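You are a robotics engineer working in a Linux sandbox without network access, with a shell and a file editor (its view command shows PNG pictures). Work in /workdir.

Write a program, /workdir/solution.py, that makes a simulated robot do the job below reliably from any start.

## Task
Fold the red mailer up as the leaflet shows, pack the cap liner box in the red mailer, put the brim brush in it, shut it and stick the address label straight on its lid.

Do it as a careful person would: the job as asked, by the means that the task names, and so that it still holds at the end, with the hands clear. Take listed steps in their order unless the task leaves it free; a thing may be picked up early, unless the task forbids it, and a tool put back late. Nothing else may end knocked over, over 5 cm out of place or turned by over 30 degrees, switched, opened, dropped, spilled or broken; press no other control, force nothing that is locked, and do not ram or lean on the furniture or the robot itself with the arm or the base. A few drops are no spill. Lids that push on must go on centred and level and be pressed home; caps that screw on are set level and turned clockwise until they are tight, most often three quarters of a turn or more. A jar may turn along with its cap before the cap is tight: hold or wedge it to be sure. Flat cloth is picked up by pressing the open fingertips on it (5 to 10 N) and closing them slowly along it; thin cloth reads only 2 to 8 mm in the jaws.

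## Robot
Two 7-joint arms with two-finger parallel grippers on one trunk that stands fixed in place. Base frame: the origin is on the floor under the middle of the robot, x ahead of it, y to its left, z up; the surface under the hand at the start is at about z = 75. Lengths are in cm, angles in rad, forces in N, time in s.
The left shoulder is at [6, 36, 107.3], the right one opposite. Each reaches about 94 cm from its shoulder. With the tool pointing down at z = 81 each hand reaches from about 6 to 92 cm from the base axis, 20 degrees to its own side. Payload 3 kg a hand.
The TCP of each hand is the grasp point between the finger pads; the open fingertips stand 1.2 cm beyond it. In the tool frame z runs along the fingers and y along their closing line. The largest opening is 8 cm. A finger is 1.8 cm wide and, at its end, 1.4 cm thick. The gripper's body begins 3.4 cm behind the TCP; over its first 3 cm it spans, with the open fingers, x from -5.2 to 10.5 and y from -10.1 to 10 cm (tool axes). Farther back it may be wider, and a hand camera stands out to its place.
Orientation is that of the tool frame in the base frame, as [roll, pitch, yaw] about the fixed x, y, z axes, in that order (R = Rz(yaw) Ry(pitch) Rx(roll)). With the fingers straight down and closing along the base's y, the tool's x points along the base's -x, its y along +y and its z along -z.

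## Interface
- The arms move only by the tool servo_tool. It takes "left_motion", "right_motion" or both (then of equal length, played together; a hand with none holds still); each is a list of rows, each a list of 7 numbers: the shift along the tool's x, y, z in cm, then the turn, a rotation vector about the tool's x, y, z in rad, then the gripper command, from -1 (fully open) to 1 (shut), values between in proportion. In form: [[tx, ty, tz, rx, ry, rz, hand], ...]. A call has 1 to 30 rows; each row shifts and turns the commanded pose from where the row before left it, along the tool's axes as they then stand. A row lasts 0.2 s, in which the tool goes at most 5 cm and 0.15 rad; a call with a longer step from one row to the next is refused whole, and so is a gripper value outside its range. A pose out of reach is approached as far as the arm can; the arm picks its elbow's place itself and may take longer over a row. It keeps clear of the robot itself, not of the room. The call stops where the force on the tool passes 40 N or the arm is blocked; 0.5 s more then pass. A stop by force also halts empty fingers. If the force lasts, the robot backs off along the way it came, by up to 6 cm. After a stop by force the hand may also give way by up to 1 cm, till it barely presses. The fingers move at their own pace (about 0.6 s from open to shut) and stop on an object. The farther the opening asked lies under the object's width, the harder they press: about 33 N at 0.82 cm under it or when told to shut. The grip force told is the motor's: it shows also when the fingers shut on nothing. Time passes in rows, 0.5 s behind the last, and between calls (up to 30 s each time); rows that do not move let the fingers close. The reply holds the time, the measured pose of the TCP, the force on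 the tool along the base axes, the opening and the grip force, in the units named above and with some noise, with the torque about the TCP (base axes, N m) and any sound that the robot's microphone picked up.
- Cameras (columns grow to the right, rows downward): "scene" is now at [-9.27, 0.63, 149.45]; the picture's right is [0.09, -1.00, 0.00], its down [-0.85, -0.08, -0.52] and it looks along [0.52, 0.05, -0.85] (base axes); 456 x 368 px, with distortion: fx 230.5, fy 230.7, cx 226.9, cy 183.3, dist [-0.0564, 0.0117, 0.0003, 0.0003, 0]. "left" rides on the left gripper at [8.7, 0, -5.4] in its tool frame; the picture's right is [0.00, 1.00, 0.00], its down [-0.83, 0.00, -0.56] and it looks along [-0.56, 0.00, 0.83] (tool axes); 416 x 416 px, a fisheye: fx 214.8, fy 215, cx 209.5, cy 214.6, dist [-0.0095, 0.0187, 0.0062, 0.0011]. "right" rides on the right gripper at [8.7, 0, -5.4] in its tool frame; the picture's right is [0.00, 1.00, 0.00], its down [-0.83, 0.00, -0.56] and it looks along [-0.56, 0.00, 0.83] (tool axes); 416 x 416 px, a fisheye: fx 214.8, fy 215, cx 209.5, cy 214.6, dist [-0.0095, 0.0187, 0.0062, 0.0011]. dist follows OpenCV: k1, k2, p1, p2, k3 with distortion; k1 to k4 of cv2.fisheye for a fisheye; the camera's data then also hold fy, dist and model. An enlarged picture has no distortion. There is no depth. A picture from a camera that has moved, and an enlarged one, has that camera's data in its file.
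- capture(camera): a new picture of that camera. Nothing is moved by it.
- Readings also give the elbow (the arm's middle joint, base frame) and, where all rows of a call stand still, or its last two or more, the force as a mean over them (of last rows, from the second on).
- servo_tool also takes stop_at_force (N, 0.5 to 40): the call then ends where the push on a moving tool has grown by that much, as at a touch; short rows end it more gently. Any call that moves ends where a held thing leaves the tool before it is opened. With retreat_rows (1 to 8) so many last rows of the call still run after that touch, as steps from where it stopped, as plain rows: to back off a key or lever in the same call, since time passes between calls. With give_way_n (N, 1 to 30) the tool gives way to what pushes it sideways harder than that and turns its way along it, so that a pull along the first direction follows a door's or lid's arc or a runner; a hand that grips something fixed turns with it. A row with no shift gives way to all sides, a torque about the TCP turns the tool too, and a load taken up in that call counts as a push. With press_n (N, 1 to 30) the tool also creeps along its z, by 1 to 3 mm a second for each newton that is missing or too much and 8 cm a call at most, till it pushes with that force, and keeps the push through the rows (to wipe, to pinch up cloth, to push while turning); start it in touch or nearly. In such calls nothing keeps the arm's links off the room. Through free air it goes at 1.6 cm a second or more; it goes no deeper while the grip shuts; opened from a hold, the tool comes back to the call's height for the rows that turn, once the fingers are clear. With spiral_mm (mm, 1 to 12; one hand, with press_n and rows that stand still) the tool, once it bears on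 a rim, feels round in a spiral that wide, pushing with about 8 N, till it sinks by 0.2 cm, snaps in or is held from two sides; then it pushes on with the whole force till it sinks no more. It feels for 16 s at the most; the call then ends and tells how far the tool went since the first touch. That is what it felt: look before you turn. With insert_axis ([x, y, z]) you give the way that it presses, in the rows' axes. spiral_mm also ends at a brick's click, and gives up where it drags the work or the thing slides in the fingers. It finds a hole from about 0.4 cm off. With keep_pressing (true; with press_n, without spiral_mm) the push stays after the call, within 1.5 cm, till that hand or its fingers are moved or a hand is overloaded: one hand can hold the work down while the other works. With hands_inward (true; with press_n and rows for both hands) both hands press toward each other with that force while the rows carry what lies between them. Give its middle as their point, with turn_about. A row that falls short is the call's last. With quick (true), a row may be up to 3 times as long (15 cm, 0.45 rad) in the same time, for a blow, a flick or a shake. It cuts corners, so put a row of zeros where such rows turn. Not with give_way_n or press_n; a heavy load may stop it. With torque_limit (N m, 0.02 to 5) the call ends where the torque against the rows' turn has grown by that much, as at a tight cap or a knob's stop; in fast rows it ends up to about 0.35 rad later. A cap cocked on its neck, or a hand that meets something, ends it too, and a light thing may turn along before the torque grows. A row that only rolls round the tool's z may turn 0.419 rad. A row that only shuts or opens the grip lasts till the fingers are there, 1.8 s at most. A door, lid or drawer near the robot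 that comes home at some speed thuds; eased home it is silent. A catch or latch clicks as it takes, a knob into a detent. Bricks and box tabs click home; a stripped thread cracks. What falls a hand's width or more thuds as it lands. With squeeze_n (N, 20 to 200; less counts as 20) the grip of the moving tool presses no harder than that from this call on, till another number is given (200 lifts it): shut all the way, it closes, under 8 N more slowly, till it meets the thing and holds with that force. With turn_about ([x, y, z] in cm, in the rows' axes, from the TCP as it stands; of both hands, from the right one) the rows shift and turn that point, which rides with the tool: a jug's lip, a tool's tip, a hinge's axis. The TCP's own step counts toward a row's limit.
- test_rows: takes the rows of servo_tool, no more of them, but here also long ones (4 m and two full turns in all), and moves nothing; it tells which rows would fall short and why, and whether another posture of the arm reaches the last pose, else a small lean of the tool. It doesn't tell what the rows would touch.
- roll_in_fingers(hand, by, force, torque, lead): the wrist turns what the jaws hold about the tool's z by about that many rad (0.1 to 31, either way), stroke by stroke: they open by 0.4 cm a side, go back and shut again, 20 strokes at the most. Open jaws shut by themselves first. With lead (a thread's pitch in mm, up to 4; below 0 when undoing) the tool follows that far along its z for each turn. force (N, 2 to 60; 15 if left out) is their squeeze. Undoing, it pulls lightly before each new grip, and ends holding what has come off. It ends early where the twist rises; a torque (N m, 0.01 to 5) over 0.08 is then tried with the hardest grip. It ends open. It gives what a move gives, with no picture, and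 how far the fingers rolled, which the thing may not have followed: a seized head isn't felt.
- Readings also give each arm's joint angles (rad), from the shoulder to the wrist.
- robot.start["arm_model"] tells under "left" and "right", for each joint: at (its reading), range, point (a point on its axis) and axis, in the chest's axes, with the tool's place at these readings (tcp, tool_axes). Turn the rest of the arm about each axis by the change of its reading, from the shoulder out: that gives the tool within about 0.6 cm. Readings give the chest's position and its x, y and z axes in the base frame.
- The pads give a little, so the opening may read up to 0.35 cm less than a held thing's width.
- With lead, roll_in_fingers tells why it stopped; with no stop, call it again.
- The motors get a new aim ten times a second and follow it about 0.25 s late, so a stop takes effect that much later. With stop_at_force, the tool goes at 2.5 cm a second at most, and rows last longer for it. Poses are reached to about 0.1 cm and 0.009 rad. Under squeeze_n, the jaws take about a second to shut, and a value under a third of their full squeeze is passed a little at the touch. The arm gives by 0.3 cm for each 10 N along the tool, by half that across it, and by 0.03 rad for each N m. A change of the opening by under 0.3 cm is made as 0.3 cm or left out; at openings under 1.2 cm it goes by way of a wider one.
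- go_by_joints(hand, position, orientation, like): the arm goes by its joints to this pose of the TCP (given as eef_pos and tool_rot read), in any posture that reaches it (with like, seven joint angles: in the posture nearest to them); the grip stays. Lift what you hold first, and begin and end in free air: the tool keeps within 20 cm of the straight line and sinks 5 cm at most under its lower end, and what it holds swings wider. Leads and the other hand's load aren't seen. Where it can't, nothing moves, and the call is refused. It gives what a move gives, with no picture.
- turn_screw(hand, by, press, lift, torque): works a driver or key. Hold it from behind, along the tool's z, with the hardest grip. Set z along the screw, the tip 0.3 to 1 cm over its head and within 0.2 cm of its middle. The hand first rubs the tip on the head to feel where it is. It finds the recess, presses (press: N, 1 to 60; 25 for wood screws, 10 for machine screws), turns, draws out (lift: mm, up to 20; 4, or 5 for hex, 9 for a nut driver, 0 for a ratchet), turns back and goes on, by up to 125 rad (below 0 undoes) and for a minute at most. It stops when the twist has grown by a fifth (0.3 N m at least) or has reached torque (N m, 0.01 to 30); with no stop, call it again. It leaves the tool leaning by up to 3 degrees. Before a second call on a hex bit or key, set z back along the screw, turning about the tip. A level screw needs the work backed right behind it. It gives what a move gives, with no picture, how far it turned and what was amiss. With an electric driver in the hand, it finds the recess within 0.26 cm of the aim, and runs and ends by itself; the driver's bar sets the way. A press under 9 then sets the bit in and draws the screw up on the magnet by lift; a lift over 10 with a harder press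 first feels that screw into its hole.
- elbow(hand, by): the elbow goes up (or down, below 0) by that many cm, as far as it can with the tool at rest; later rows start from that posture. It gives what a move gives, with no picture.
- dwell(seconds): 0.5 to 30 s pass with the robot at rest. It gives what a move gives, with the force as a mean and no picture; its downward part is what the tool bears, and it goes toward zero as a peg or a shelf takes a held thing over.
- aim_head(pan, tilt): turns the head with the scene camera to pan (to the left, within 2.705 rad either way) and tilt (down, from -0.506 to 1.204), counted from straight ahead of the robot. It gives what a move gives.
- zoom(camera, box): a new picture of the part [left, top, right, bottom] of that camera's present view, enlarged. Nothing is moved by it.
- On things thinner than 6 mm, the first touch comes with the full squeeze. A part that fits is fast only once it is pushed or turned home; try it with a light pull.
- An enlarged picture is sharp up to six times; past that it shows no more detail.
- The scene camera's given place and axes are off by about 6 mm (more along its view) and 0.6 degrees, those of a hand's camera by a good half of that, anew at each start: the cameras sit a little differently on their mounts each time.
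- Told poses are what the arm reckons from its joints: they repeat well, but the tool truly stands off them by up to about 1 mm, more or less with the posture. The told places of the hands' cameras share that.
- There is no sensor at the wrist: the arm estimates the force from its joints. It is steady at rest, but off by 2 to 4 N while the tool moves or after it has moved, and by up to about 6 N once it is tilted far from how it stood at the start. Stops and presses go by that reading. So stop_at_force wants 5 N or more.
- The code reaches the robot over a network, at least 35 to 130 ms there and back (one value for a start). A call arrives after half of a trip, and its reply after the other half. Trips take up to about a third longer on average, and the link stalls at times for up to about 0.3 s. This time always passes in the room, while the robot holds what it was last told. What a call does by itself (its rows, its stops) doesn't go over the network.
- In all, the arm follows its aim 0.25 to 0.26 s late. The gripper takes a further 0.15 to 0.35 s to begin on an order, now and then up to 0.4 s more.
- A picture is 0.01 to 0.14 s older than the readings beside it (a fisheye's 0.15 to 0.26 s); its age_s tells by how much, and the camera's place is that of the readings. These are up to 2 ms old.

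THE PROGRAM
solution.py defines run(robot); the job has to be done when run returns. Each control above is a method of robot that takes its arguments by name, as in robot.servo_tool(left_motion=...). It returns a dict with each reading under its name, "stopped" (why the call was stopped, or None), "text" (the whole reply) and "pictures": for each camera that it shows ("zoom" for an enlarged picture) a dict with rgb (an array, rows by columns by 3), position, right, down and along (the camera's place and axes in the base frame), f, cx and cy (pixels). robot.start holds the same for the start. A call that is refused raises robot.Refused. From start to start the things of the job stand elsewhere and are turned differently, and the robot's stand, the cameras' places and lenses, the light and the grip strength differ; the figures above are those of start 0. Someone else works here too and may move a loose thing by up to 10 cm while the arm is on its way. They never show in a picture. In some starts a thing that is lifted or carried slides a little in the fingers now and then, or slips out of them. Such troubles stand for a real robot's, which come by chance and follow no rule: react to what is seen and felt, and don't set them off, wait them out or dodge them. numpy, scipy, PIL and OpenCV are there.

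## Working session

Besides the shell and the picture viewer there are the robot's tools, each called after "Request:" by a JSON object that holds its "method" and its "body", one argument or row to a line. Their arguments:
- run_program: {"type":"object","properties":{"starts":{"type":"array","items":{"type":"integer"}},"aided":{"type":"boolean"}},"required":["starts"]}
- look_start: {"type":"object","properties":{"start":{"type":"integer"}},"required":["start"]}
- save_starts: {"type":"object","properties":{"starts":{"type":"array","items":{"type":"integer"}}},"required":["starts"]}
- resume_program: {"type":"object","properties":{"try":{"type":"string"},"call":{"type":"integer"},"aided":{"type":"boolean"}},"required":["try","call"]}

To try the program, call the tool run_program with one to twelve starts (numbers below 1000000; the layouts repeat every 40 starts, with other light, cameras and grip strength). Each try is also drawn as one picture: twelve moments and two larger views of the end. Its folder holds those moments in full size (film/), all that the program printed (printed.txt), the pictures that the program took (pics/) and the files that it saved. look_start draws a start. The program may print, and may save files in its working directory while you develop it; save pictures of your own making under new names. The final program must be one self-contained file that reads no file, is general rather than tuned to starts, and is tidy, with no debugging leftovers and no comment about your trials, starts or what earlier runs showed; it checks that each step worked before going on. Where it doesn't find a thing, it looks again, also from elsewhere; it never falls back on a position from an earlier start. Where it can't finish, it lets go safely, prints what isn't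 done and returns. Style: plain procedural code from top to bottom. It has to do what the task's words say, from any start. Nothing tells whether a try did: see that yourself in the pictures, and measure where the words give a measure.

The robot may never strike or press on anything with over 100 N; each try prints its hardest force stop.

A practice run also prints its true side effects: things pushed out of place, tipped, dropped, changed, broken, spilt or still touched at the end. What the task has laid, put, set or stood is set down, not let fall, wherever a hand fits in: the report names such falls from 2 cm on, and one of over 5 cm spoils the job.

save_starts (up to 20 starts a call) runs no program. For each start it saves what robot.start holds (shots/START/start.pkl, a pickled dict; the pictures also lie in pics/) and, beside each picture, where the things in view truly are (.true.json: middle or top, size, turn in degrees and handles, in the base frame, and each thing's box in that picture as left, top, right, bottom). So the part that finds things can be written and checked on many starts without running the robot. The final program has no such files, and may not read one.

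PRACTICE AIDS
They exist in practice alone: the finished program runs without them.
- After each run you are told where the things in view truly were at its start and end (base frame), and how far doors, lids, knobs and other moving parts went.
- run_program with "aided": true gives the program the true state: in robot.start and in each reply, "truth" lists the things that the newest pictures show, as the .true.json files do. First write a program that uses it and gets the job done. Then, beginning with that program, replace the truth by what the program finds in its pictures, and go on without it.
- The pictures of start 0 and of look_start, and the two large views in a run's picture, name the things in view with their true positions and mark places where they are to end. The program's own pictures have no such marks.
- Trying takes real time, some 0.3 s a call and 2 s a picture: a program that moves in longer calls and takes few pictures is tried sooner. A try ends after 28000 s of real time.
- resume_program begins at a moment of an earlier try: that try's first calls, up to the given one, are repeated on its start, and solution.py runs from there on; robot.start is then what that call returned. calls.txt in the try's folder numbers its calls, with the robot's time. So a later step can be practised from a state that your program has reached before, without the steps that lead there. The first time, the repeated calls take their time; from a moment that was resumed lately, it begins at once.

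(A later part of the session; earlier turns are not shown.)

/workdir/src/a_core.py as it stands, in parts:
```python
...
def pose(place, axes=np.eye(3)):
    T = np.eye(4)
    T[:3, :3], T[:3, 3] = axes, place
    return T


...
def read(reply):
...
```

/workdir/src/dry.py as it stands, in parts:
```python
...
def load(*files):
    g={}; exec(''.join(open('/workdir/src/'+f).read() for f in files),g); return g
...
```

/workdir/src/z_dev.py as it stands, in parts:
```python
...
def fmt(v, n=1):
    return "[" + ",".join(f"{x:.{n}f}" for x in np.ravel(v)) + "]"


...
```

```bash
cd /workdir; ./ll 4 'STOP|!!|SETBACK|CLICK|drift|lifted|\[B\]|<|nipped|peeled|^(liner|brush|label|F=)'
```

```text
== 076_start3 366 606.3 s zo
[lifted] #33 L[-6.1,4.5,0.5] f[1,-0,21] w7.97 R[5.5,-6.1,4.0] f[1,-6,1] w2.15 d[-0.09,0.30]1.0 F=55 
[B] #76 L[1.4,1.9,3.5] f[-1,8,13] w6.98 R[17.4,0.2,0.6] f[-1,-4,21] w6.98 d[-0.03,-0.09]1.0 B=140 Lb=-5 Rb=-5 
  drift left [0.248,0.005] 135.1
  STOP 182 stopped in row 3 (left hand): the held thing left the tool; the commanded pose is now the measured one
CLICK True
CLICK True
  drift left [0.266,0.004] 454.0
  drift left [0.270,0.003] 463.4
  drift left [0.202,0.005] 511.5
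[nipped] #340 R[33.5,10.1,9.3] f[-3,5,4] w0.04 d[0.00,-0.00]-0.0 
[peeled] #342 R[33.8,8.4,22.3] f[-1,0,1] w0.04 d[0.00,-0.00]-0.0 
liner [-0.59,0.71,2.00] 2.0
brush [0.11,0.50,3.80] -0.0
label [2.70,0.25,6.20] 1.0
F=89 B=91 lid=92 tuck=88 Lw=92 Lf=89 Lb=89 Lo=90 Lt=80 Li=99 Rw=90 Rf=89 Rb=89 Ro=90 Rt=95 Ri=85
== 076_start33 111 94.4 s zoo
[SETBACK the blank does not slide into place] #111 L[-13.4,6.4,16.1] f[-1,0,-0] w0.0 R[13.6,-8.7,16.2] f[2,-0,0] w0.0 d[-0.00,0.00]-0.0 
slide_to_edge:303 < raise_front_and_back:443 < run:897 < run:1078
liner [32.87,8.19,2.50] -7.0
brush [32.09,0.82,2.60] -7.0
label [34.25,19.23,8.30] -7.0
F=-0 B=-0 lid=-0 tuck=-0 Lw=0 Lf=-0 Lb=0 Lo=-0 Lt=0 Li=0 Rf=0 Rb=0 Ro=0 Rt=0 Ri=0
== 076_start6 111 102.9 s zo
[SETBACK the blank does not slide into place] #111 L[-13.5,6.4,16.1] f[-0,0,1] w0.0 R[13.4,-8.6,16.2] f[1,0,0] w0.0 d[0.00,0.00]-0.0 
slide_to_edge:303 < raise_front_and_back:443 < run:897 < run:1078
liner [34.46,19.32,2.50] 172.0
brush [35.45,26.78,2.60] 172.0
label [33.08,8.38,8.30] 172.0
F=-0 B=-0 Lw=0 Lf=-0 Lb=0 Lo=-0 Lt=0 Li=0 Rw=0 Rf=0 Rb=0 Ro=0 Rt=0 Ri=0
== 076_start7 57 51.1 s serv
  !! 57 right hand out of reach, approached as far as the arm can row 4 (row 4: the arm is stretched; short by 1.2 cm and 0.0 rad)
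[SETBACK a hand could not go its way] #57 L[-13.9,6.9,1.7] f[1,1,-0] w0.0 R[13.9,-7.0,2.8] f[0,-2,-1] w0.0 d[0.00,0.00]-0.0 
move:184 < slide_to_edge:298 < raise_front_and_back:443 < run:897
liner [16.41,-29.41,2.50] -71.0
brush [9.34,-31.80,2.60] -71.0
label [26.83,-25.86,8.30] -71.0
F=0 B=-0 lid=-0 tuck=0 Lw=0 Lf=0 Lb=0 Lo=-1 Lt=-0 Li=-0 Rw=0 Rf=0 Rb=0 Ro=-0 Rt=0 Ri=0
10:23:48
```

```bash
cd /workdir; cat > /tmp/d2.py <<'E'
import sys,glob,pickle,numpy as np
g={}; exec(open('/workdir/src/a_core.py').read()+open('/workdir/src/z_dev.py').read(),g); fmt=g['fmt']; pose=g['pose']; R=g['Rotation']
f=open(glob.glob(f'/workdir/runs/{sys.argv[1]}*/tape.pkl')[0],'rb'); C={}; i=-1; out=[]
while True:
    try: name,kw,r=pickle.load(f); i+=1
    except EOFError: break
    if 'left_eef_pos' not in r: continue
    s=''
    for h in g['HANDS']:
        T=pose(r[h+'_eef_pos'],R.from_euler('xyz',r[h+'_tool_rot']).as_matrix())
        for row in kw.get(h+'_motion',[]): C[h]=C[h]@pose(row[:3],R.from_rotvec(row[3:6]).as_matrix())
        if i==0 or r['stopped']: C[h]=T
        d=T[:3,3]-C[h][:3,3]; F=np.linalg.norm(r[h+'_wrist_force'])
        if name=='dwell' and np.linalg.norm(d)>0.13 and F<6: s+=f" {h[0]}{fmt(d,2)}f{F:.0f}"
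    if s or r['stopped']: out.append(f"{i}{'S' if r['stopped'] else ''}{s}")
print(' | '.join(out))
E
python /tmp/d2.py 076_start3; ./ll 4 | sed -n '1,75p' | grep -vE "dab|look_at" | cut -c1-150 | head -62
```

```text
34 r[-0.26,0.03,0.08]f5 | 56 l[0.07,0.16,0.00]f2 | 69 l[0.00,0.14,0.05]f1 | 82 l[0.10,0.22,0.04]f3 | 90 l[0.07,0.20,0.06]f2 r[-0.05,-0.00,0.18]f4 | 98 l[0.09,0.21,0.06]f1 | 106 l[0.09,0.15,0.18]f4 | 111 l[0.09,0.17,0.18]f5 | 117 l[0.05,0.21,0.21]f5 | 121 l[0.06,0.19,0.18]f5 | 133 l[0.07,0.19,0.08]f2 | 141 l[0.07,0.18,0.08]f2 r[0.01,-0.01,0.15]f3 | 147 r[-0.05,-0.04,0.15]f4 | 153 l[0.18,0.13,0.08]f2 r[-0.01,-0.12,0.17]f5 | 157 l[0.11,0.13,0.10]f0 r[-0.06,-0.06,0.14]f4 | 168 l[0.13,0.16,0.04]f2 | 182S | 236 l[0.04,-0.06,0.11]f1 | 250 l[0.05,-0.07,0.15]f2 | 268 l[0.15,-0.09,0.20]f1 | 282 l[0.03,-0.07,0.18]f2 | 290 l[0.06,-0.13,0.24]f3 | 304 l[0.10,-0.12,0.16]f1 | 312 l[0.06,-0.08,0.22]f1 | 329 l[0.11,-0.02,0.26]f2 | 335 l[0.10,-0.00,0.26]f1 | 344 l[0.10,-0.02,0.27]f1 | 363 l[0.05,-0.11,0.25]f1
== 076_start3 366 606.3 s zo
edge 35.0 board -1.9
[look] #27 d[0.24,0.90]2.0 
[hold] #30 L[-6.0,4.3,0.5] f[1,-7,25] w7.97 d[-0.10,0.00]0.0 
[lifted] #33 L[-6.1,4.5,0.5] f[1,-0,21] w7.97 R[5.5,-6.1,4.0] f[1,-6,1] w2.15 d[-0.09,0.30]1.0 F=55 
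[look] #37 d[-0.09,0.30]1.0 
[astride] #38 L[-5.9,4.3,0.5] f[0,-1,23] w7.97 R[5.6,-6.7,3.4] f[-2,-2,1] w1.31 d[-0.00,-0.00]-0.0 F=56 
[pinch] #39 L[-5.9,4.3,0.5] f[1,-1,22] w7.97 R[5.5,-6.7,3.4] f[-0,-1,2] w0.29 d[-0.00,-0.00]-0.0 F=62 
[carried] #42 R[5.5,-6.6,3.4] f[-1,-0,3] w0.29 d[0.04,0.20]-0.2 
[hold] #45 L[-10.1,16.2,0.6] f[1,-6,17] w1.52 d[0.04,0.20]-0.2 F=60 
[swung] #47 L[-10.2,16.5,0.6] f[-1,1,14] w1.51 R[5.6,-1.3,11.8] f[-1,-1,-0] w0.29 d[0.06,2.50]-0.2 tilt53 F=24 B=51 lid=2 
[carried] #52 R[5.5,-6.7,3.4] f[1,-1,3] w0.29 d[-0.02,0.11]0.0 F=62 B=39 
[look] #59 d[-0.02,0.11]0.0 F=50 lid=0 
[hold] #63 R[17.5,0.0,0.6] f[2,-8,24] w6.98 d[0.00,0.00]0.0 
[F] #65 L[1.5,-1.6,3.3] f[-1,-10,16] w7.04 R[17.5,0.2,0.6] f[0,-3,21] w6.98 d[0.01,0.32]-1.0 F=142 Lf=-7 Rf=-6 
[look] #72 d[0.01,0.32]-1.0 F=85 
[B] #76 L[1.4,1.9,3.5] f[-1,8,13] w6.98 R[17.4,0.2,0.6] f[-1,-4,21] w6.98 d[-0.03,-0.09]1.0 B=140 Lb=-5 Rb=-5 
  drift left [0.248,0.005] 135.1
[look] #85 d[0.03,-0.22]1.0 B=81 
[grab] #89 R[5.5,-5.0,4.2] f[-1,-3,4] w0.29 d[0.00,0.00]0.0 F=90 
[carried] #94 R[5.6,-5.0,4.2] f[1,-1,3] w0.29 d[0.04,-0.10]0.0 B=79 
[look] #101 d[0.04,-0.10]0.0 F=85 
[grab] #105 L[-5.4,-4.9,4.2] f[0,-1,4] w0.29 d[0.00,0.00]0.0 F=90 
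[carried] #109 L[-5.4,-4.9,4.2] f[0,-0,4] w0.29 d[0.00,0.00]0.0 
[ears] #122 R[18.5,1.7,5.3] f[-1,1,1] w7.99 d[-0.10,0.00]0.0 Rf=87 Rb=83 
[raised] #127 R[11.3,-1.2,11.1] f[0,-1,-1] w6.82 d[-0.10,0.10]0.0 B=72 Ro=52 Rt=7 Ri=7 
[look] #136 d[0.00,0.00]0.0 F=86 Ro=23 Rt=1 Ri=1 
[grab] #140 R[5.5,-4.9,4.2] f[1,-1,3] w0.29 d[0.00,0.00]0.0 F=90 
[carried] #145 R[5.5,-5.0,4.2] f[-2,-1,2] w0.29 d[0.04,0.00]0.0 
[ears] #158 L[-18.5,2.2,5.5] f[-0,-0,-0] w8.0 d[0.00,0.00]0.0 Lf=87 Lb=85 
[raised] #163 L[-9.2,-1.2,11.1] f[-1,0,-1] w5.74 d[0.00,0.00]0.0 B=69 Lo=66 Lt=7 Li=6 
[look] #171 d[-0.10,0.00]0.0 B=82 tuck=6 Lo=30 Lt=1 Li=1 
[cage] #175 L[-7.2,-1.1,3.3] f[-0,-1,3] w2.75 d[0.00,0.00]0.0 Lf=89 Lb=91 Lo=89 Lt=82 Li=69 
[press] #179 L[-7.8,-1.1,2.0] f[-5,-1,12] w1.13 d[0.10,0.00]0.0 Lt=70 Li=108 
  STOP 182 stopped in row 3 (left hand): the held thing left the tool; the commanded pose is now the measured one
[press] #184 L[-7.8,-1.1,1.9] f[-3,-2,15] w1.0 d[0.20,0.00]0.0 Lt=76 Li=103 
  >> 188 heard: click
[press] #188 L[-7.8,-1.1,1.9] f[-3,-4,16] w1.16 d[0.20,0.00]0.0 Lb=90 Lt=80 Li=99 
CLICK True
[carried] #191 R[5.7,-5.0,4.2] f[-1,-0,2] w0.29 d[0.14,0.00]0.0 B=88 
[look] #198 d[0.14,0.00]0.0 tuck=1 
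[tuck] #201 L[-3.6,5.6,19.1] f[-0,0,-0] w0.29 d[0.00,0.10]0.0 
[look] #205 d[0.00,0.20]0.0 
[cage] #209 R[7.2,-1.1,3.3] f[2,-0,4] w2.65 d[0.00,0.40]0.0 B=89 tuck=-1 Rf=90 Rb=90 Ro=90 Rt=99 Ri=51 
[press] #213 R[7.6,-1.1,2.6] f[5,-5,25] w1.9 d[0.10,0.40]1.0 Rt=84 Ri=81 
[press] #217 R[7.7,-1.0,2.2] f[7,-3,17] w1.36 d[-0.10,0.50]0.0 Rt=71 Ri=103 
  >> 221 heard: click
[press] #221 R[7.8,-1.1,1.9] f[5,-2,11] w1.16 d[-0.20,0.50]0.0 Rt=83 Ri=96 
CLICK True
[look] #227 d[0.10,0.30]0.0 
[wing] #229 L[-3.7,5.1,19.1] f[-1,1,2] w0.29 R[3.8,2.4,11.9] f[-0,-3,-1] w0.0 d[-0.10,-0.20]0.0 tilt2 Rw=156 
[look] #239 d[0.00,0.10]0.0 Rw=90 
[tuck] #242 R[3.6,4.8,19.0] f[-2,-1,0] w0.29 d[-0.10,0.00]0.0 
[wing] #244 L[-3.8,2.5,11.9] f[-1,-0,-1] w0.0 R[3.6,4.9,19.1] f[0,-0,0] w0.29 d[0.00,-0.10]0.0 Lw=158 
[look] #253 d[0.00,-0.10]0.0 Lw=92 
[hold] #258 R[7.7,-0.1,7.2] f[-2,-4,18] w6.98 d[0.00,0.00]0.0 Rt=95 Ri=84 
[tuck] #261 L[-3.6,4.9,19.2] f[-1,1,0] w0.29 d[0.00,0.00]0.0 
  drift left [0.266,0.004] 454.0
[look] #271 d[0.00,0.00]0.0 lid=-55 tuck=52 
plan liner [(np.float64(-0.89), 'left'), (np.float64(-1.24), 'right'), (np.float64(-1.57), 'left')]
  drift left [0.270,0.003] 463.4
[gripped] #279 L[30.7,0.9,2.2] f[-0,0,-2] w4.35 d[0.00,0.00]0.0 
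```

```bash
cd /workdir; ls; ls src; wc -l src/*.py; cat src/mk; cat src/a_core.py
```

```text
__pycache__
callat
dev
last
lastn
ll
lq
m.png
m1.png
pics
runs
shots
shots.jpg
show
solution.py
src
start0
tape
a_core.py
c_fold.py
d_pack.py
dry.py
mk
y_truth.py
z_dev.py
  226 src/a_core.py
  523 src/c_fold.py
  155 src/d_pack.py
  101 src/dry.py
   70 src/y_truth.py
  103 src/z_dev.py
 1178 total
#!/bin/bash
cd /workdir/src; cat a_core.py c_fold.py d_pack.py z_dev.py ../dev/laytab.py y_truth.py "$@" > ../solution.py; python -m py_compile ../solution.py
"""Fold the red mailer, pack the liner box and the brush, shut it and label it.

Lengths are in cm and angles in degrees unless they go to the robot. The mailer's
frame lies on the table under the middle of its base: x to the right as seen from
its front wall, y toward its lid, z up.
"""
import re

import cv2
import numpy as np
from scipy.spatial.transform import Rotation

TABLE = 75.0
HANDS = ("left", "right")
SIGN = {"left": -1, "right": 1}
OTHER = {"left": "right", "right": "left"}
SHOULDER = {"left": np.array([6.0, 36.0]), "right": np.array([6.0, -36.0])}
DOWN = (0, 0, -1)

S = {}  # the robot, the state of its hands and what is known about the scene


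class Setback(Exception):
    """A step went wrong, and may be tried again from a fresh look."""


class Unfinished(Exception):
    """The job cannot be carried on."""


# ---------------------------------------------------------------- geometry

def sind(a):
    return np.sin(np.radians(a))


def cosd(a):
    return np.cos(np.radians(a))


def unit(v):
    return np.asarray(v, float) / np.linalg.norm(v)


def spin(axis, angle):
    return Rotation.from_rotvec(unit(axis) * np.radians(angle)).as_matrix()


def pose(place, axes=np.eye(3)):
    T = np.eye(4)
    T[:3, :3], T[:3, 3] = axes, place
    return T


def level(x, y, yaw, z=TABLE):
    return pose([x, y, z], spin([0, 0, 1], yaw))


def yaw_of(T):
    return np.degrees(np.arctan2(T[1, 0], T[0, 0]))


def apply(T, points):
    return np.asarray(points, float) @ T[:3, :3].T + T[:3, 3]


def between(A, B, share):
    twist = Rotation.from_matrix(A[:3, :3].T @ B[:3, :3]).as_rotvec()
    return pose(A[:3, 3] + share * (B[:3, 3] - A[:3, 3]),
                A[:3, :3] @ Rotation.from_rotvec(share * twist).as_matrix())


def gap(A, B):
    """Distance (cm) and turn (rad) between two poses."""
    return (np.linalg.norm(A[:3, 3] - B[:3, 3]),
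            Rotation.from_matrix(A[:3, :3].T @ B[:3, :3]).magnitude())


def tool(tips, along, closing, frame=None):
    """Tool pose from the fingertips' place, the fingers' direction and their closing line.

    All are given in the mailer's frame unless another is named. The hand's camera
    comes to lie on the side of closing x along.
    """
    z = unit(along)
    x = unit(np.cross(closing, z))
    T = pose(np.asarray(tips, float) - 1.2 * z, np.column_stack([x, np.cross(z, x), z]))
    return (S["mailer"] if frame is None else frame) @ T


def raised(T, height):
    return pose([0, 0, height]) @ T


def shifted(T, offset):
    """T moved along the mailer's axes."""
    return pose(S["mailer"][:3, :3] @ offset) @ T


def drawn_back(T, length):
    return T @ pose([0, 0, -length])


def leaned(T, angle):
    """T turned about the fingertips so that the wrist goes toward the camera's side."""
    return T @ pose([0, 0, 1.2], spin([0, 1, 0], -angle)) @ pose([0, 0, -1.2])


# ---------------------------------------------------------------- moving the hands

def read(reply):
    for hand in HANDS:
        axes = Rotation.from_euler("xyz", reply[hand + "_tool_rot"]).as_matrix()
        S["at"][hand] = pose(reply[hand + "_eef_pos"], axes)
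        S["force"][hand] = np.array(reply[hand + "_wrist_force"], float)
        S["width"][hand] = reply[hand + "_width"]
    S["last"] = reply  #dev
    return reply["text"]


def aim(hand):
    return S["aim"][hand]


def wait(seconds):
    read(S["robot"].dwell(seconds=seconds))
    for hand in HANDS:
        load = np.linalg.norm(S["force"][hand])
        if load < 5 and max(np.divide(gap(S["at"][hand], aim(hand)), (0.15 + 0.03 * load, 0.03))) > 1:
            say(f"  drift {hand}", fmt(gap(S["at"][hand], aim(hand)), 3), S["last"]["time"])  #dev
            S["aim"][hand] = S["at"][hand]


def into_rows(ways, step, turn):
    """Cuts the hands' ways into equally many (pose, opening) rows."""
    last = {hand: (aim(hand), S["opening"][hand]) for hand in ways}
    rows = {hand: [] for hand in ways}
    for i in range(max(map(len, ways.values()))):
        goal = {}
        for hand, way in ways.items():
            point = way[min(i, len(way) - 1)]
            goal[hand] = point if isinstance(point, tuple) else (point, last[hand][1])
        size = max(max(np.divide(gap(last[hand][0], goal[hand][0]), (step, turn))) for hand in ways)
        count = max(1, int(np.ceil(size - 1e-6)))
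        for hand in ways:
            (A, a), (B, b) = last[hand], goal[hand]
            rows[hand] += [(between(A, B, k / count), a + (b - a) * k / count) for k in range(1, count + 1)]
        last = goal
    return rows


def move(ways, step=4.0, turn=0.145, **options):
    """Takes each hand named along its list of poses or (pose, opening) pairs.

    step and turn are the most it does in one row. Returns the robot's words.
    """
    words, stops = "", 0
    while True:
        rows = into_rows(ways, step, turn)
        motions = {}
        for hand in rows:
            motions[hand + "_motion"] = []
            for T, opening in rows[hand][:30]:
                D = np.linalg.inv(aim(hand)) @ T
                grip = np.clip(1 - opening / 4, -1, 1)
                row = [*D[:3, 3], *Rotation.from_matrix(D[:3, :3]).as_rotvec(), grip]
                motions[hand + "_motion"].append([float(v) for v in row])
                S["aim"][hand], S["opening"][hand] = T, opening
        reply = S["robot"].servo_tool(**motions, **options)
        words += read(reply)
        heard(reply)  #dev
        missed = False
        for hand in HANDS:
            short = any(key.startswith(hand + " hand") for key in reply)
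            if reply["stopped"] or short:
                missed |= short and max(np.divide(gap(S["at"][hand], aim(hand)), (1.5, 0.1))) > 1
                S["aim"][hand] = S["at"][hand]
        done = 30
        if reply["stopped"]:
            stops += 1
            row = re.search(r"row (\d+)", reply["stopped"])
            done = int(row.group(1)) - 1 if row else 0
        if stops > 1 or missed:
            raise Setback("a hand could not go its way")
        ways = {hand: rows[hand][done:] for hand in rows}
        if not any(ways.values()):
            return words


def go(hand, *way, **options):
    return move({hand: list(way)}, **options)


def jaws(hand, opening, rows=1, **options):
    go(hand, *[(aim(hand), opening)] * rows, **options)


def travel(hand, T, opening, lift=3.0):
    """Up, over and down to T; a long turn goes with the camera toward the robot."""
    A = aim(hand)
    height = max(A[2, 3], T[2, 3]) + lift
    way = [raised(A, height - A[2, 3]), raised(T, height - T[2, 3]), T]
    if gap(A, T)[1] > 1.9:
        way.insert(1, tool([*(A[:2, 3] + T[:2, 3]) / 2, height - 1.2], DOWN, [0, 1, 0], np.eye(4)))
    go(hand, *[(P, opening) for P in way], step=4.5)


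def lift_off(hand, height):
    go(hand, *[raised(aim(hand), z) for z in (0.4, 0.9, 1.8, height)], step=3)


def let_go(hand, opening=3.0):
    jaws(hand, opening)
    go(hand, drawn_back(aim(hand), 5), step=3)


def parked(hand, y=-5, z=21):
    """Beside the mailer and above it, with the camera looking in at it."""
    s = SIGN[hand]
    T = tool([19 * s, y, z], DOWN, [0, -s, 0])
    return pose([max(45 - T[0, 3], 0), 0, 0]) @ T


def park(*hands):
    move({hand: [raised(aim(hand), 4), parked(hand)] for hand in hands})
```

```bash
cd /workdir; cat src/c_fold.py
```

```text
# ---------------------------------------------------------------- the flat blank

def spot(name):
    """Where the mailer stands for a stage: near the table's edge and clear of the board."""
    edge, board = S["edge"], S["board"]
    x = max(edge + 6.5, 50)
    far_right = np.interp(np.hypot(edge - 6, board + 36), [44, 58], [0, 1])
    far_left = np.interp(np.hypot(edge + 12, board - 9), [63, 69], [0, 1])
    feeder_beside = np.linalg.norm(apply(S["label"], [0, 4, 0])[:2] - [x, board - 4]) < 13
    return level(*{
        "flat": (edge + 7.5, board + 24, -90),
        "swing": (max(edge + 7.5 - 5.5 * far_right, 44), board + 24, -90 - 32 * far_right),
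        "crease": (max(edge + 6.5, 48.5), board + 30, -70),
        "right": (x, board + 32 + 2.5 * feeder_beside, -90),
        "left": (max(x, 52), board + 19, -90),
        "erect": (x, board + 31, -108) if feeder_beside else (x, board + 27 + 3 * far_left, -90 + 10 * far_left),
    }[name])


def in_corner(hand, frame, midway, corner):
    """Shut fingers standing on the table in a corner of the blank's outline, camera outward."""
    outward = midway[:3, :3].T @ [0, -SIGN[hand], 0]
    k = int(abs(outward[1]) > abs(outward[0]))
    camera = np.eye(3)[k] * np.sign(outward[k])
    half = np.array([1.3, 1.75] if k == 0 else [1.75, 1.3])
    return tool([*(corner + np.sign(corner) * half), 0.1], DOWN, np.cross(DOWN, camera), frame)


def awkwardness(ways):
    """Grows as the hands get out of easy reach, near each other or off the clear part of the table."""
    places = {hand: np.array([T[:2, 3] for T in ways[hand]]) for hand in HANDS}
    reach = np.array([np.linalg.norm(places[hand] - SHOULDER[hand], axis=1) for hand in HANDS])
    apart = min(np.linalg.norm(places[hand] + share * (SHOULDER[hand] - places[hand]) - places[OTHER[hand]], axis=1).min()
                for hand in HANDS for share in (0, 0.15, 0.3, 0.45))
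    body = np.vstack([apply(T, [[11.5, 0, 0], [0, 10.5, 0], [0, -10.5, 0]]) for hand in HANDS for T in ways[hand]])
    depth, side = body[:, 0] - S["edge"], body[:, 1] - S["board"]
    astray = max(np.minimum(depth - 16, side - 47).max(), depth.max() - 45, 0)
    return (0.2 * astray + 0.5 * max(reach.max() - 77, 0) + 0.2 * max(37 - reach.min(), 0) + 0.15 * max(22 - apart, 0)
            + 0.001 * (reach.max() - apart))


def plan_slide(goal):
    """The best ways for two hands that cage the blank and take it toward goal."""
    start, plans = S["mailer"], []
    pairs = (((-12.55, 5.07), (12.55, -5.07)), ((12.55, 5.07), (-12.55, -5.07)),
             ((-7.2, 19.9), (12.55, -5.07)), ((7.2, 19.9), (-12.55, -5.07)))
    for share in (1, 0.7, 0.5, 0.35, 0.2):
        end = pose(goal[:3, 3], between(start, goal, share)[:3, :3])
        frames = [between(start, end, u) for u in np.linspace(0, 1, 7)]
        for corners in pairs + tuple(pair[::-1] for pair in pairs):
            ways = {hand: [in_corner(hand, F, frames[3], np.array(corner)) for F in frames]
                    for hand, corner in zip(HANDS, corners)}
            score = share - awkwardness(ways) - 0.03 * (max(y for _, y in corners) > 10)
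            plans.append((score, ways, end))
    return max(plans, key=lambda plan: plan[0])[1:]


def slide_to_edge():
    """Slides the blank till its front wall stands out over the table's edge."""
    goal = spot("flat")
    for _ in range(8):
        off, askew = gap(S["mailer"], goal)
        log("at", [])  #dev
        if abs(S["mailer"][0, 3] - goal[0, 3]) < 0.9 and off < 1.6 and askew < 0.1:
            return
        ways, end = plan_slide(goal)
        move({hand: [(raised(aim(hand), 1), 0), raised(ways[hand][0], 14)] for hand in HANDS})
        before = S["mailer"]
        look()
        if gap(before, S["mailer"])[0] < 0.5:
            move({hand: [raised(ways[hand][0], z) for z in (6, 1.5, 0.7, 0.35, 0.15, 0)] for hand in HANDS})
            move(ways, step=1.2, turn=0.08)
            S["mailer"] = end
            move({hand: [raised(aim(hand), z) for z in (1, 16)] for hand in HANDS})
            look()
    raise Setback("the blank does not slide into place")


def bear_down(hand, T, force):
    """Lowers the hand, which is just above T, till it presses there with that force."""
    free, depth = S["force"][hand][2], force / 45
    for _ in range(5):
        go(hand, raised(T, -depth), step=0.3)
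        load = S["force"][hand][2] - free
        if load > force - 3:
            log("hold", [hand])  #dev
            return
        depth += min((force - load) / 30, 0.4)
    raise Setback("there is nothing under the fingers to hold down")


def hold_down(hand, x, y, lean, opening, force):
    """Presses the fingertips on a flat panel, the wrist leaning outward."""
    s = SIGN[hand]
    T = tool([x, y, 0.3 + 0.75 * sind(lean)], [-s * sind(lean), 0, -cosd(lean)], [0, -s, 0])
    travel(hand, raised(T, 1), opening)
    bear_down(hand, T, force)


def on_front(hand, angle, radius, tilt=None, off=0.0):
    """Fingertips astride the front wall, radius from its hinge, camera outward."""
    s = SIGN[hand]
    tilt = 90 - angle if tilt is None else tilt
    across = np.array([0, cosd(tilt), sind(tilt)])
    tips = np.array([5.5 * s, -4.9 - radius * cosd(angle), 0.15 + radius * sind(angle)])
    return tool(tips + off * across, [0, sind(tilt), -cosd(tilt)], -s * across)


def check_card_held(hand):
    if not 0.12 < S["width"][hand] < 0.6:
        raise Setback("the card is not in the fingers")


def lift_front():
    """Turns the overhanging front wall up with the lower finger and pinches it."""
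    def under(angle):
        opening = np.interp(angle, [0, 30, 60], [5.6, 3.6, 1.6])
        return drawn_back(on_front("right", angle, 6.1, 30, opening / 2 - 0.15), -2), opening

    hold_down("left", -6, 4.3, 17, 8, 22)
    outside = shifted(under(0)[0], [0, -2.5, 0])
    travel("right", outside, 5.6, 0)
    go("right", under(-3), step=2)
    go("right", *map(under, range(0, 50, 5)), *[(on_front("right", 64, r, 38, 0.85), 2) for r in (4.2, 3.6)], step=1)
    S["fold"]["front"] = 58
    log("lifted")  #dev
    look("front")
    go("right", (on_front("right", 62, 3.6), 1.2))
    log("astride")  #dev
    jaws("right", 0, 2)
    log("pinch")  #dev
    check_card_held("right")
    S["fold"]["front"] = 62
    lift_off("left", 3)


def carry(hand, goal):
    """Moves the mailer by the wall that the hand holds."""
    T = goal @ np.linalg.inv(S["mailer"]) @ aim(hand)
    if max(np.divide(gap(S["mailer"], goal), (1.0, 0.05))) > 1:
        go(hand, raised(aim(hand), 0.8), raised(T, 0.8), T, step=1.5, turn=0.08)
        S["mailer"] = goal
    log("carried", [hand])  #dev
    check_card_held(hand)


def swing_base():
    """Creases the back hinge by swinging the base over the lid, which is held down."""
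    def swung(angle):
        hinge = S["mailer"] @ pose([0, 4.9, 0.15])
        turn = hinge @ pose([0, 0, 0], spin([1, 0, 0], -angle)) @ np.linalg.inv(hinge)
        return turn @ on_front("right", max(62 - angle, 20), 3.6)

    go("left", raised(aim("left"), 5))
    carry("right", spot("swing"))
    hold_down("left", -10, 16.2, 20, 1.5, 18)
    go("right", *map(swung, [*np.linspace(0, 104, 13), 104, *np.linspace(104, 57, 6)]), step=1.5)
    log("swung")  #dev
    lift_off("left", 3)
    go("left", shifted(aim("left"), [-5, 0, 16]), parked("left", 8, 25))
    go("right", *map(swung, np.linspace(57, 0, 7)), step=1.5)
    go("right", *[on_front("right", a, 3.6) for a in (62, 75, 90, 100, 108, 100, 90, 75, 62)], step=1.5)
    S["fold"].update(front=52, back=39)
    carry("right", spot("crease"))
    let_go("right")
    park("right", "left")


def post(y, z, side, lean=0.0, x=1.5):
    """Open fingers side by side along x, their leading edge at (y, z), the camera trailing."""
    along = np.array([0, -side * sind(lean), -cosd(lean)])
    camera = np.array([0, side * cosd(lean), -sind(lean)])
    return tool(np.array([x, y, z]) + 0.85 * camera, along, np.cross(along, camera))


def post_on_wall(angle, radius, side, lean=0.0):
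    """The post against the outside of the front (side -1) or back (side 1) wall."""
    give = np.interp(angle, [100, 140], [0, 0.15])
    return post(side * (4.9 + radius * cosd(angle) + 0.15 * sind(angle)),
                0.15 + radius * sind(angle) - 0.15 * cosd(angle) - give, side, lean)


def crease_front(top):
    way = [post(-11, 3.6, -1), post(-8, 4.4, -1), post(-6, 5.5, -1)]
    way += [post_on_wall(a, np.interp(a, [90, 130], [5.5, 5]), -1) for a in np.linspace(90, top, 10)]
    go("left", (shifted(way[0], [-6, 2, 12]), 7), raised(way[0], 6), way[0])
    go("left", *way, step=1)
    log("F")  #dev
    wait(6)
    go("left", *way[:2:-1], post(-8, 5.5, -1), post(-8, 14, -1, 0, -6), step=1.5)
    go("left", parked("left", 0))
    S["fold"]["front"] = 85


def crease_back(top):
    """Pushes the lid over to the front from behind, then presses the back wall itself."""
    def arc(angle, radius=18.5):
        lean = np.interp(angle, [20, 60], [12, 20])
        return post(4.9 + radius * cosd(angle), radius * sind(angle), 1, lean, -0.5)

    angle = S["fold"]["back"]
    start = post(7.6 + 21.2 * cosd(angle), 21.2 * sind(angle) - 3.8, 1, 12, -0.5)
    low = [post_on_wall(a, 5.2, 1, np.interp(a, [116, 142], [20, 0])) for a in np.linspace(116, top, 7)]
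    go("left", (shifted(start, [-10, -2, 17]), 7), shifted(start, [0, 0, 8]), start)
    go("left", *map(arc, np.linspace(angle - 8, 118, 10)), step=3)
    go("left", arc(116, 12), low[0], step=2)
    go("left", *low, step=1)
    log("B")  #dev
    wait(4)
    go("left", *low[::-1], arc(108, 12), arc(100), arc(85), post(14, 18, 1, 20, -0.5), post(15, 25, 1, 5, -4), step=2)
    go("left", parked("left", 5, 25), parked("left"))
    S["fold"]["back"] = 85


def raise_front_and_back():
    slide_to_edge()
    lift_front()
    swing_base()
    look("front", "back")
    hold_down("right", 17.5, 0, 20, 7, 24)
    crease_front(149)
    look("front", "back")
    crease_back(149)
    lift_off("right", 3)
    park("right")
    look("front", "back")


# ---------------------------------------------------------------- ears and side walls

def grab_front(hand):
    """Pinches the front wall near one end and sets it upright."""
    def at(angle, radius=4.1):
        return leaned(on_front(hand, angle, radius), 20)

    angle = S["fold"]["front"]
    go(hand, (raised(at(angle, 8), 5), 3.5), at(angle, 8))
    go(hand, at(angle), step=2)
    jaws(hand, 0, 3)
    check_card_held(hand)
    go(hand, at((angle + 90) / 2), at(90), raised(at(90), -0.2), step=1)
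    S["fold"]["front"] = 90
    log("grab", [hand])  #dev


def one_finger(hand, tip, lean, bearing):
    """One finger's end at tip, the wrist leaning outward, or to the front by bearing."""
    s = SIGN[hand]
    out = np.array([s * cosd(bearing), -sind(bearing), 0])
    across = np.array([s * sind(bearing), cosd(bearing), 0])
    return tool(tip + 4.7 * across, -out * sind(lean) - [0, 0, cosd(lean)], [out[1], -out[0], 0])


def fold_ears(hand, top=146):
    """Folds both ears of one side well past square, so that they spring back to it."""
    s = SIGN[hand]

    def behind(angle, end, radius, height):
        tip = [s * (8 + radius * cosd(angle) + 1.13 * sind(angle)), end * (1.13 * cosd(angle) - radius * sind(angle)), height]
        wall = S["fold"]["back" if end > 0 else "front"]
        return spin([1, 0, 0], end * (wall - 90)) @ tip + [0, 4.9 * end, 0.15]

    def at_back_ear(angle):
        radius, height, lean, bearing = (np.interp(angle, [-12, 5, 20, 35, 50, 70, 100, 130], values) for values in (
            [3.8, 3.8, 3.8, 3.7, 3.5, 3.3, 3.3, 3.3], [4, 4, 4, 4, 3.9, 3.7, 3.4, 3.2],
            [40, 39, 36, 33, 29, 25, 22, 20], [33, 50, 62, 75, 85, 90, 90, 90]))
        return one_finger(hand, behind(angle, 1, radius, height), lean, bearing)

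    angles = np.linspace(-20, top, 13)
    way = [one_finger(hand, behind(a, -1, 3.3, 3.2), 5, 90) for a in angles]
    travel(hand, shifted(way[0], [2 * s, 0, 0]), 8, 0)
    go(hand, *way, step=1.5)
    wait(4)
    go(hand, *way[-2:-6:-1], shifted(way[-6], [3 * s, 0, 1]), step=1.5)
    way = [at_back_ear(a) for a in angles]
    go(hand, shifted(way[0], [2.6 * s, -5, 1.5]), shifted(way[0], [2.6 * s, 0, 0.5]), step=3)
    go(hand, *way, step=1.5)
    wait(4)
    go(hand, *way[-2:-6:-1], shifted(way[-6], [4 * s, -1, 1]), step=1.5)
    S["fold"].update({hand + " front ear": 85, hand + " back ear": 85})
    log("ears", [hand])  #dev


def astride(hand, x, z, opening, lean=0.0, pad=1):
    """Closing across a side wall, camera to the front.

    (x, z) is the end of the inner finger's pad, the outer one's (pad -1) or their middle (pad 0).
    """
    s = SIGN[hand]
    out = np.array([s * cosd(lean), 0, -sind(lean)])
    tips = np.array([s * x, -1.2, z]) + pad * out * opening / 2
    return tool(tips, [-s * sind(lean), 0, -cosd(lean)], -s * out), opening


def raise_side(hand, top):
    """Gets a finger under the side wall while the other hand lifts the mailer, and bends it up."""
    def under(angle):
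        lean, inset = np.interp(angle, [45, 88], [40, 8]), np.interp(angle, [45, 70], [1.5, 2.2])
        return astride(hand, 8.32 + 12.75 * cosd(angle) - inset * sind(lean), 0.15 + 12.75 * sind(angle) - inset * cosd(lean),
                       np.interp(angle, [45, 88], [8, 4]), lean, -1)

    holder = OTHER[hand]
    held = aim(holder)
    travel(hand, astride(hand, 23, 4, 8, 40, -1)[0], 8)
    move({hand: [astride(hand, 23, 1.25, 8, 40, -1)], holder: [raised(held, 5.5)]}, step=1.2)
    go(hand, astride(hand, 19.9, 1.25, 8, 40, -1), step=1.5)
    go(holder, held, step=1)
    go(hand, *map(under, np.linspace(12, top, 9)), step=2)
    log("raised", [hand])  #dev
    low = 0.55 * top - 16
    go(hand, *map(under, np.linspace(top, low + 6, 5)), shifted(under(low)[0], [3 * SIGN[hand], 0, 0]), step=2.5)
    S["fold"][hand + " outer"] = 0.55 * top - 5


def nudge_back(hand):
    """Tips the lid forward, so that the back wall springs back to upright."""
    s = SIGN[hand]

    def at(y, z, opening):
        return tool([4.5 * s, y, z], DOWN, [0, -s, 0]), opening

    go(hand, (shifted(raised(aim(hand), TABLE + 25 - aim(hand)[2, 3]), [0, 3, 0]), 8), at(10.5, 24, 8), at(10.5, 17.5, 8))
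    go(hand, at(5, 18, 4), at(2, 18, 4), step=1.5)
    go(hand, at(6.5, 18, 8), at(6.5, 24, 8), parked(hand), step=3)


def roll_side(hand):
    """Pushes the side wall upright and rolls its inner half over the ears, between the jaws."""
    angle = S["fold"][hand + " outer"]
    x, z = 8.32 + 13.1 * cosd(angle), np.clip(12.7 * sind(angle) - 2.0, 1.6, 4.6)
    travel(hand, *astride(hand, max(x, 19.7) + 1.5, z, 4, 15), 0)
    go(hand, astride(hand, 19.7, z, 4, 15), astride(hand, 19, 5.3, 5, 15), astride(hand, 17.5, 7, 8, 15),
       astride(hand, 15, 8.3, 8, 10), astride(hand, 12, 9, 8, 5), astride(hand, 9, 9.3, 8), astride(hand, 7, 9, 8), step=1.5)
    go(hand, astride(hand, 5.5, 8.2, 8), astride(hand, 4.8, 6.5, 8), step=1)
    go(hand, astride(hand, 4.6, 5, 7), astride(hand, 5, 3.6, 5), astride(hand, 5.8, 3.2, 2.7), step=0.7)
    S["fold"].update({hand + " " + part: 90 for part in ("outer", "top", "inner")})
    log("cage", [hand])  #dev


def latch_side(hand):
    """Squeezes the rolled wall to its thickness and presses it down till its tabs click."""
    def at(z, opening):
        return astride(hand, 7.75, z, opening, pad=0)

    clicked = False
    go(hand, at(2.5, 2.5), at(2.4, 1.3), step=0.4)
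    for opening, z in ((1.02, 1.4), (0.96, 1.3), (1.06, 1.25)):
        go(hand, at(2.25, 1.6), at(2.25, 1.6))
        jaws(hand, opening, 3)
        clicked = "click" in go(hand, *[at(z, opening)] * 4, step=0.15)
        log("press", [hand])  #dev
        if clicked:
            break
        go(hand, at(2.25, opening), step=0.3)
    go(hand, at(2.2, 1.3), at(2.6, 3.5), at(9, 3.5), step=1.5)
    return clicked


def lid_frame(lid):
    """x along the lid's hinge, y along the lid, z toward its inside."""
    back = S["fold"]["back"]
    return S["mailer"] @ pose([0, 4.9 + 6.1 * cosd(back), 0.15 + 6.1 * sind(back)], spin([1, 0, 0], back + lid))


def on_tuck(hand, lid, tuck):
    s = SIGN[hand]
    out = np.array([0, cosd(tuck), sind(tuck)])
    T = tool([3.6 * s, 9.46, 0] + 3.3 * out, -out, s * np.cross([1, 0, 0], out), lid_frame(lid))
    return leaned(T, 24)


def pinch_tuck(hand):
    T = on_tuck(hand, S["fold"]["lid"], S["fold"]["tuck"])
    go(hand, (raised(aim(hand), max(TABLE + 26 - aim(hand)[2, 3], 0)), 6), drawn_back(T, 6))
    go(hand, T, step=2)
    jaws(hand, 0, 4)
    log("tuck", [hand])  #dev
    check_card_held(hand)


def erect_sides():
    if S["mailer"][0, 3] < 52:
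        grab_front("right")
        look()
        carry("right", spot("right"))
        let_go("right")
        park("right", "left")
        look("front")
    grab_front("left")
    look()
    carry("left", spot("right"))
    park("right")
    look("back")
    fold_ears("right")
    raise_side("right", 58)
    park("right")
    let_go("left")
    park("left")
    look("front", "back", "right front ear", "right back ear", "right outer")

    grab_front("right")
    look()
    carry("right", spot("left"))
    park("left")
    look("back")
    fold_ears("left")
    raise_side("left", 70)
    nudge_back("left")
    look("back", "left front ear", "left back ear", "left outer")
    roll_side("left")
    say("CLICK", latch_side("left"))  #dev
    park("left")
    carry("right", spot("erect"))
    let_go("right")
    park("right", "left")
    look("back", "lid", "right outer")

    pinch_tuck("left")
    look("right outer")
    roll_side("right")
    say("CLICK", latch_side("right"))  #dev
    park("right")
    look("back", "lid")


# ---------------------------------------------------------------- the lid

def crease_wing(hand, top=158):
    s = SIGN[hand]
    frame = lid_frame(S["fold"]["lid"])

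    def behind(angle):
        lean, dip = np.interp(angle, [30, 100], [45, 35]), np.interp(angle, [-10, 40, 150], [0, 15, 28])
        along = spin([1, 0, 0], dip) @ [-s * sind(lean), -cosd(lean), 0]
        axes = tool([0, 0, 0], along, [-1, 0, 0], np.eye(4))[:3, :3]
        normal = np.array([s * sind(angle), 0, -cosd(angle)])
        clear = 0.15 + 0.85 * abs(normal @ axes[:, 0]) + 1.3 * abs(normal @ axes[:, 1])
        return tool([s * (7.2 + 4 * cosd(angle)), 5.6, 4 * sind(angle)] + clear * normal, along, [-1, 0, 0], frame)

    way = [behind(a) for a in np.linspace(-25, top, 13)]
    travel(hand, shifted(way[0], [3 * s, 0, 3]), 0, 2)
    go(hand, *way, step=1.2)
    log("wing")  #dev
    wait(4)
    go(hand, *way[:5:-1], shifted(way[6], [4 * s, 0, 3]), step=1.5)
    S["fold"][hand + " wing"] = 90


def hold_side(force=20):
    """Lays the right fingers on the right wall's top and bears down on it."""
    T = tool([7.9, 0, 7.28], [-sind(80), 0, -cosd(80)], [0, 1, 0])
    go("right", (raised(aim("right"), max(TABLE + 18 - aim("right")[2, 3], 0)), 7),
       tool([21, -5, 18], DOWN, [-1, 0, 0]), shifted(T, [6, 0, 5]), raised(T, 1.5))
    bear_down("right", raised(T, 0.2), force)


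def leave_side():
    A = aim("right")
    go("right", raised(A, 0.5), raised(A, 1.5), shifted(A, [6, 0, 7]), tool([21, -5, 18], DOWN, [-1, 0, 0]), parked("right"))


def prepare_lid():
    """Folds the wings and the tuck, and bends the lid back out of the way."""
    crease_wing("right")
    park("right")
    let_go("left", 5)
    park("left")
    look("lid", "right wing")
    pinch_tuck("right")
    crease_wing("left")
    let_go("right", 5)
    park("left", "right")
    look("lid", "left wing", "right wing")
    hold_side()
    pinch_tuck("left")
    go("left", *[on_tuck("left", -a, a) for a in (*np.linspace(0, 110, 12), *np.linspace(100, 62, 5))], step=1.5)
    S["fold"].update(lid=-59, tuck=55)
    let_go("left", 5)
    go("left", parked("left", 10, 24), parked("left"))
    leave_side()
    look("lid", "tuck")


def shut_lid():
    """Brings the lid over with the tuck bent in between the open jaws, and presses it home."""
    def point(lid, y, z):
        return apply(np.linalg.inv(S["mailer"]) @ lid_frame(lid), [0.5, y, z])

    def tuck_face(lid, tuck, radius):
        return point(lid, 9.46 + radius * cosd(tuck) + 0.15 * sind(tuck), radius * sind(tuck) - 0.15 * cosd(tuck))

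    def straddle(front_pad, tilt, opening, off=0.0):
        across = np.array([0, cosd(tilt), sind(tilt)])
        return tool(front_pad + (off + opening / 2) * across, [0, sind(tilt), -cosd(tilt)], across), opening

    def pushing(lid, tuck, radius=4.6, opening=3.0):
        return straddle(tuck_face(lid, tuck, radius), -15, opening, 1.35 if lid + tuck < 75 else 0)

    def squeezing(lid, tuck, on_lid):
        pad = tuck_face(lid, tuck, 3.25)
        span = point(lid, on_lid, -0.15) - pad
        return straddle(pad, np.degrees(np.arctan2(span[2], span[1])), np.linalg.norm(span))

    def pressing(lid, on_lid=4.7, tilt=0, opening=7.5):
        return straddle(point(lid, on_lid, -0.15), tilt, opening, -opening)

    lid, tuck = S["fold"]["lid"], S["fold"]["tuck"]
    hold_side()
    travel("left", *pushing(lid, tuck - 25), 0)
    go("left", pushing(lid, tuck), pushing(-48, 72), pushing(-35, 82), pushing(-20, 86, 4.6, 3.5),
       pushing(-8, 86, 3.3, 5), pushing(8, 90, 3.3, 5), step=1.2)
    go("left", squeezing(22, 98, 7), squeezing(34, 108, 5.2), squeezing(45, 119, 4.4), step=0.7)
    go("left", squeezing(52, 122, 4), squeezing(58, 120, 3.8), squeezing(65, 113, 3.8), step=0.4)
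    log("l65")  #dev
    go("left", pressing(67, 4, 8, 7), pressing(74, 4.7, 3), step=0.7)
    go("left", pressing(80), pressing(85), pressing(90), raised(pressing(92)[0], -0.3), step=0.25)
    log("press")  #dev
    S["fold"].update(lid=91, tuck=89)
    lift_off("left", 6)
    park("left")
    leave_side()
    look("lid")
```

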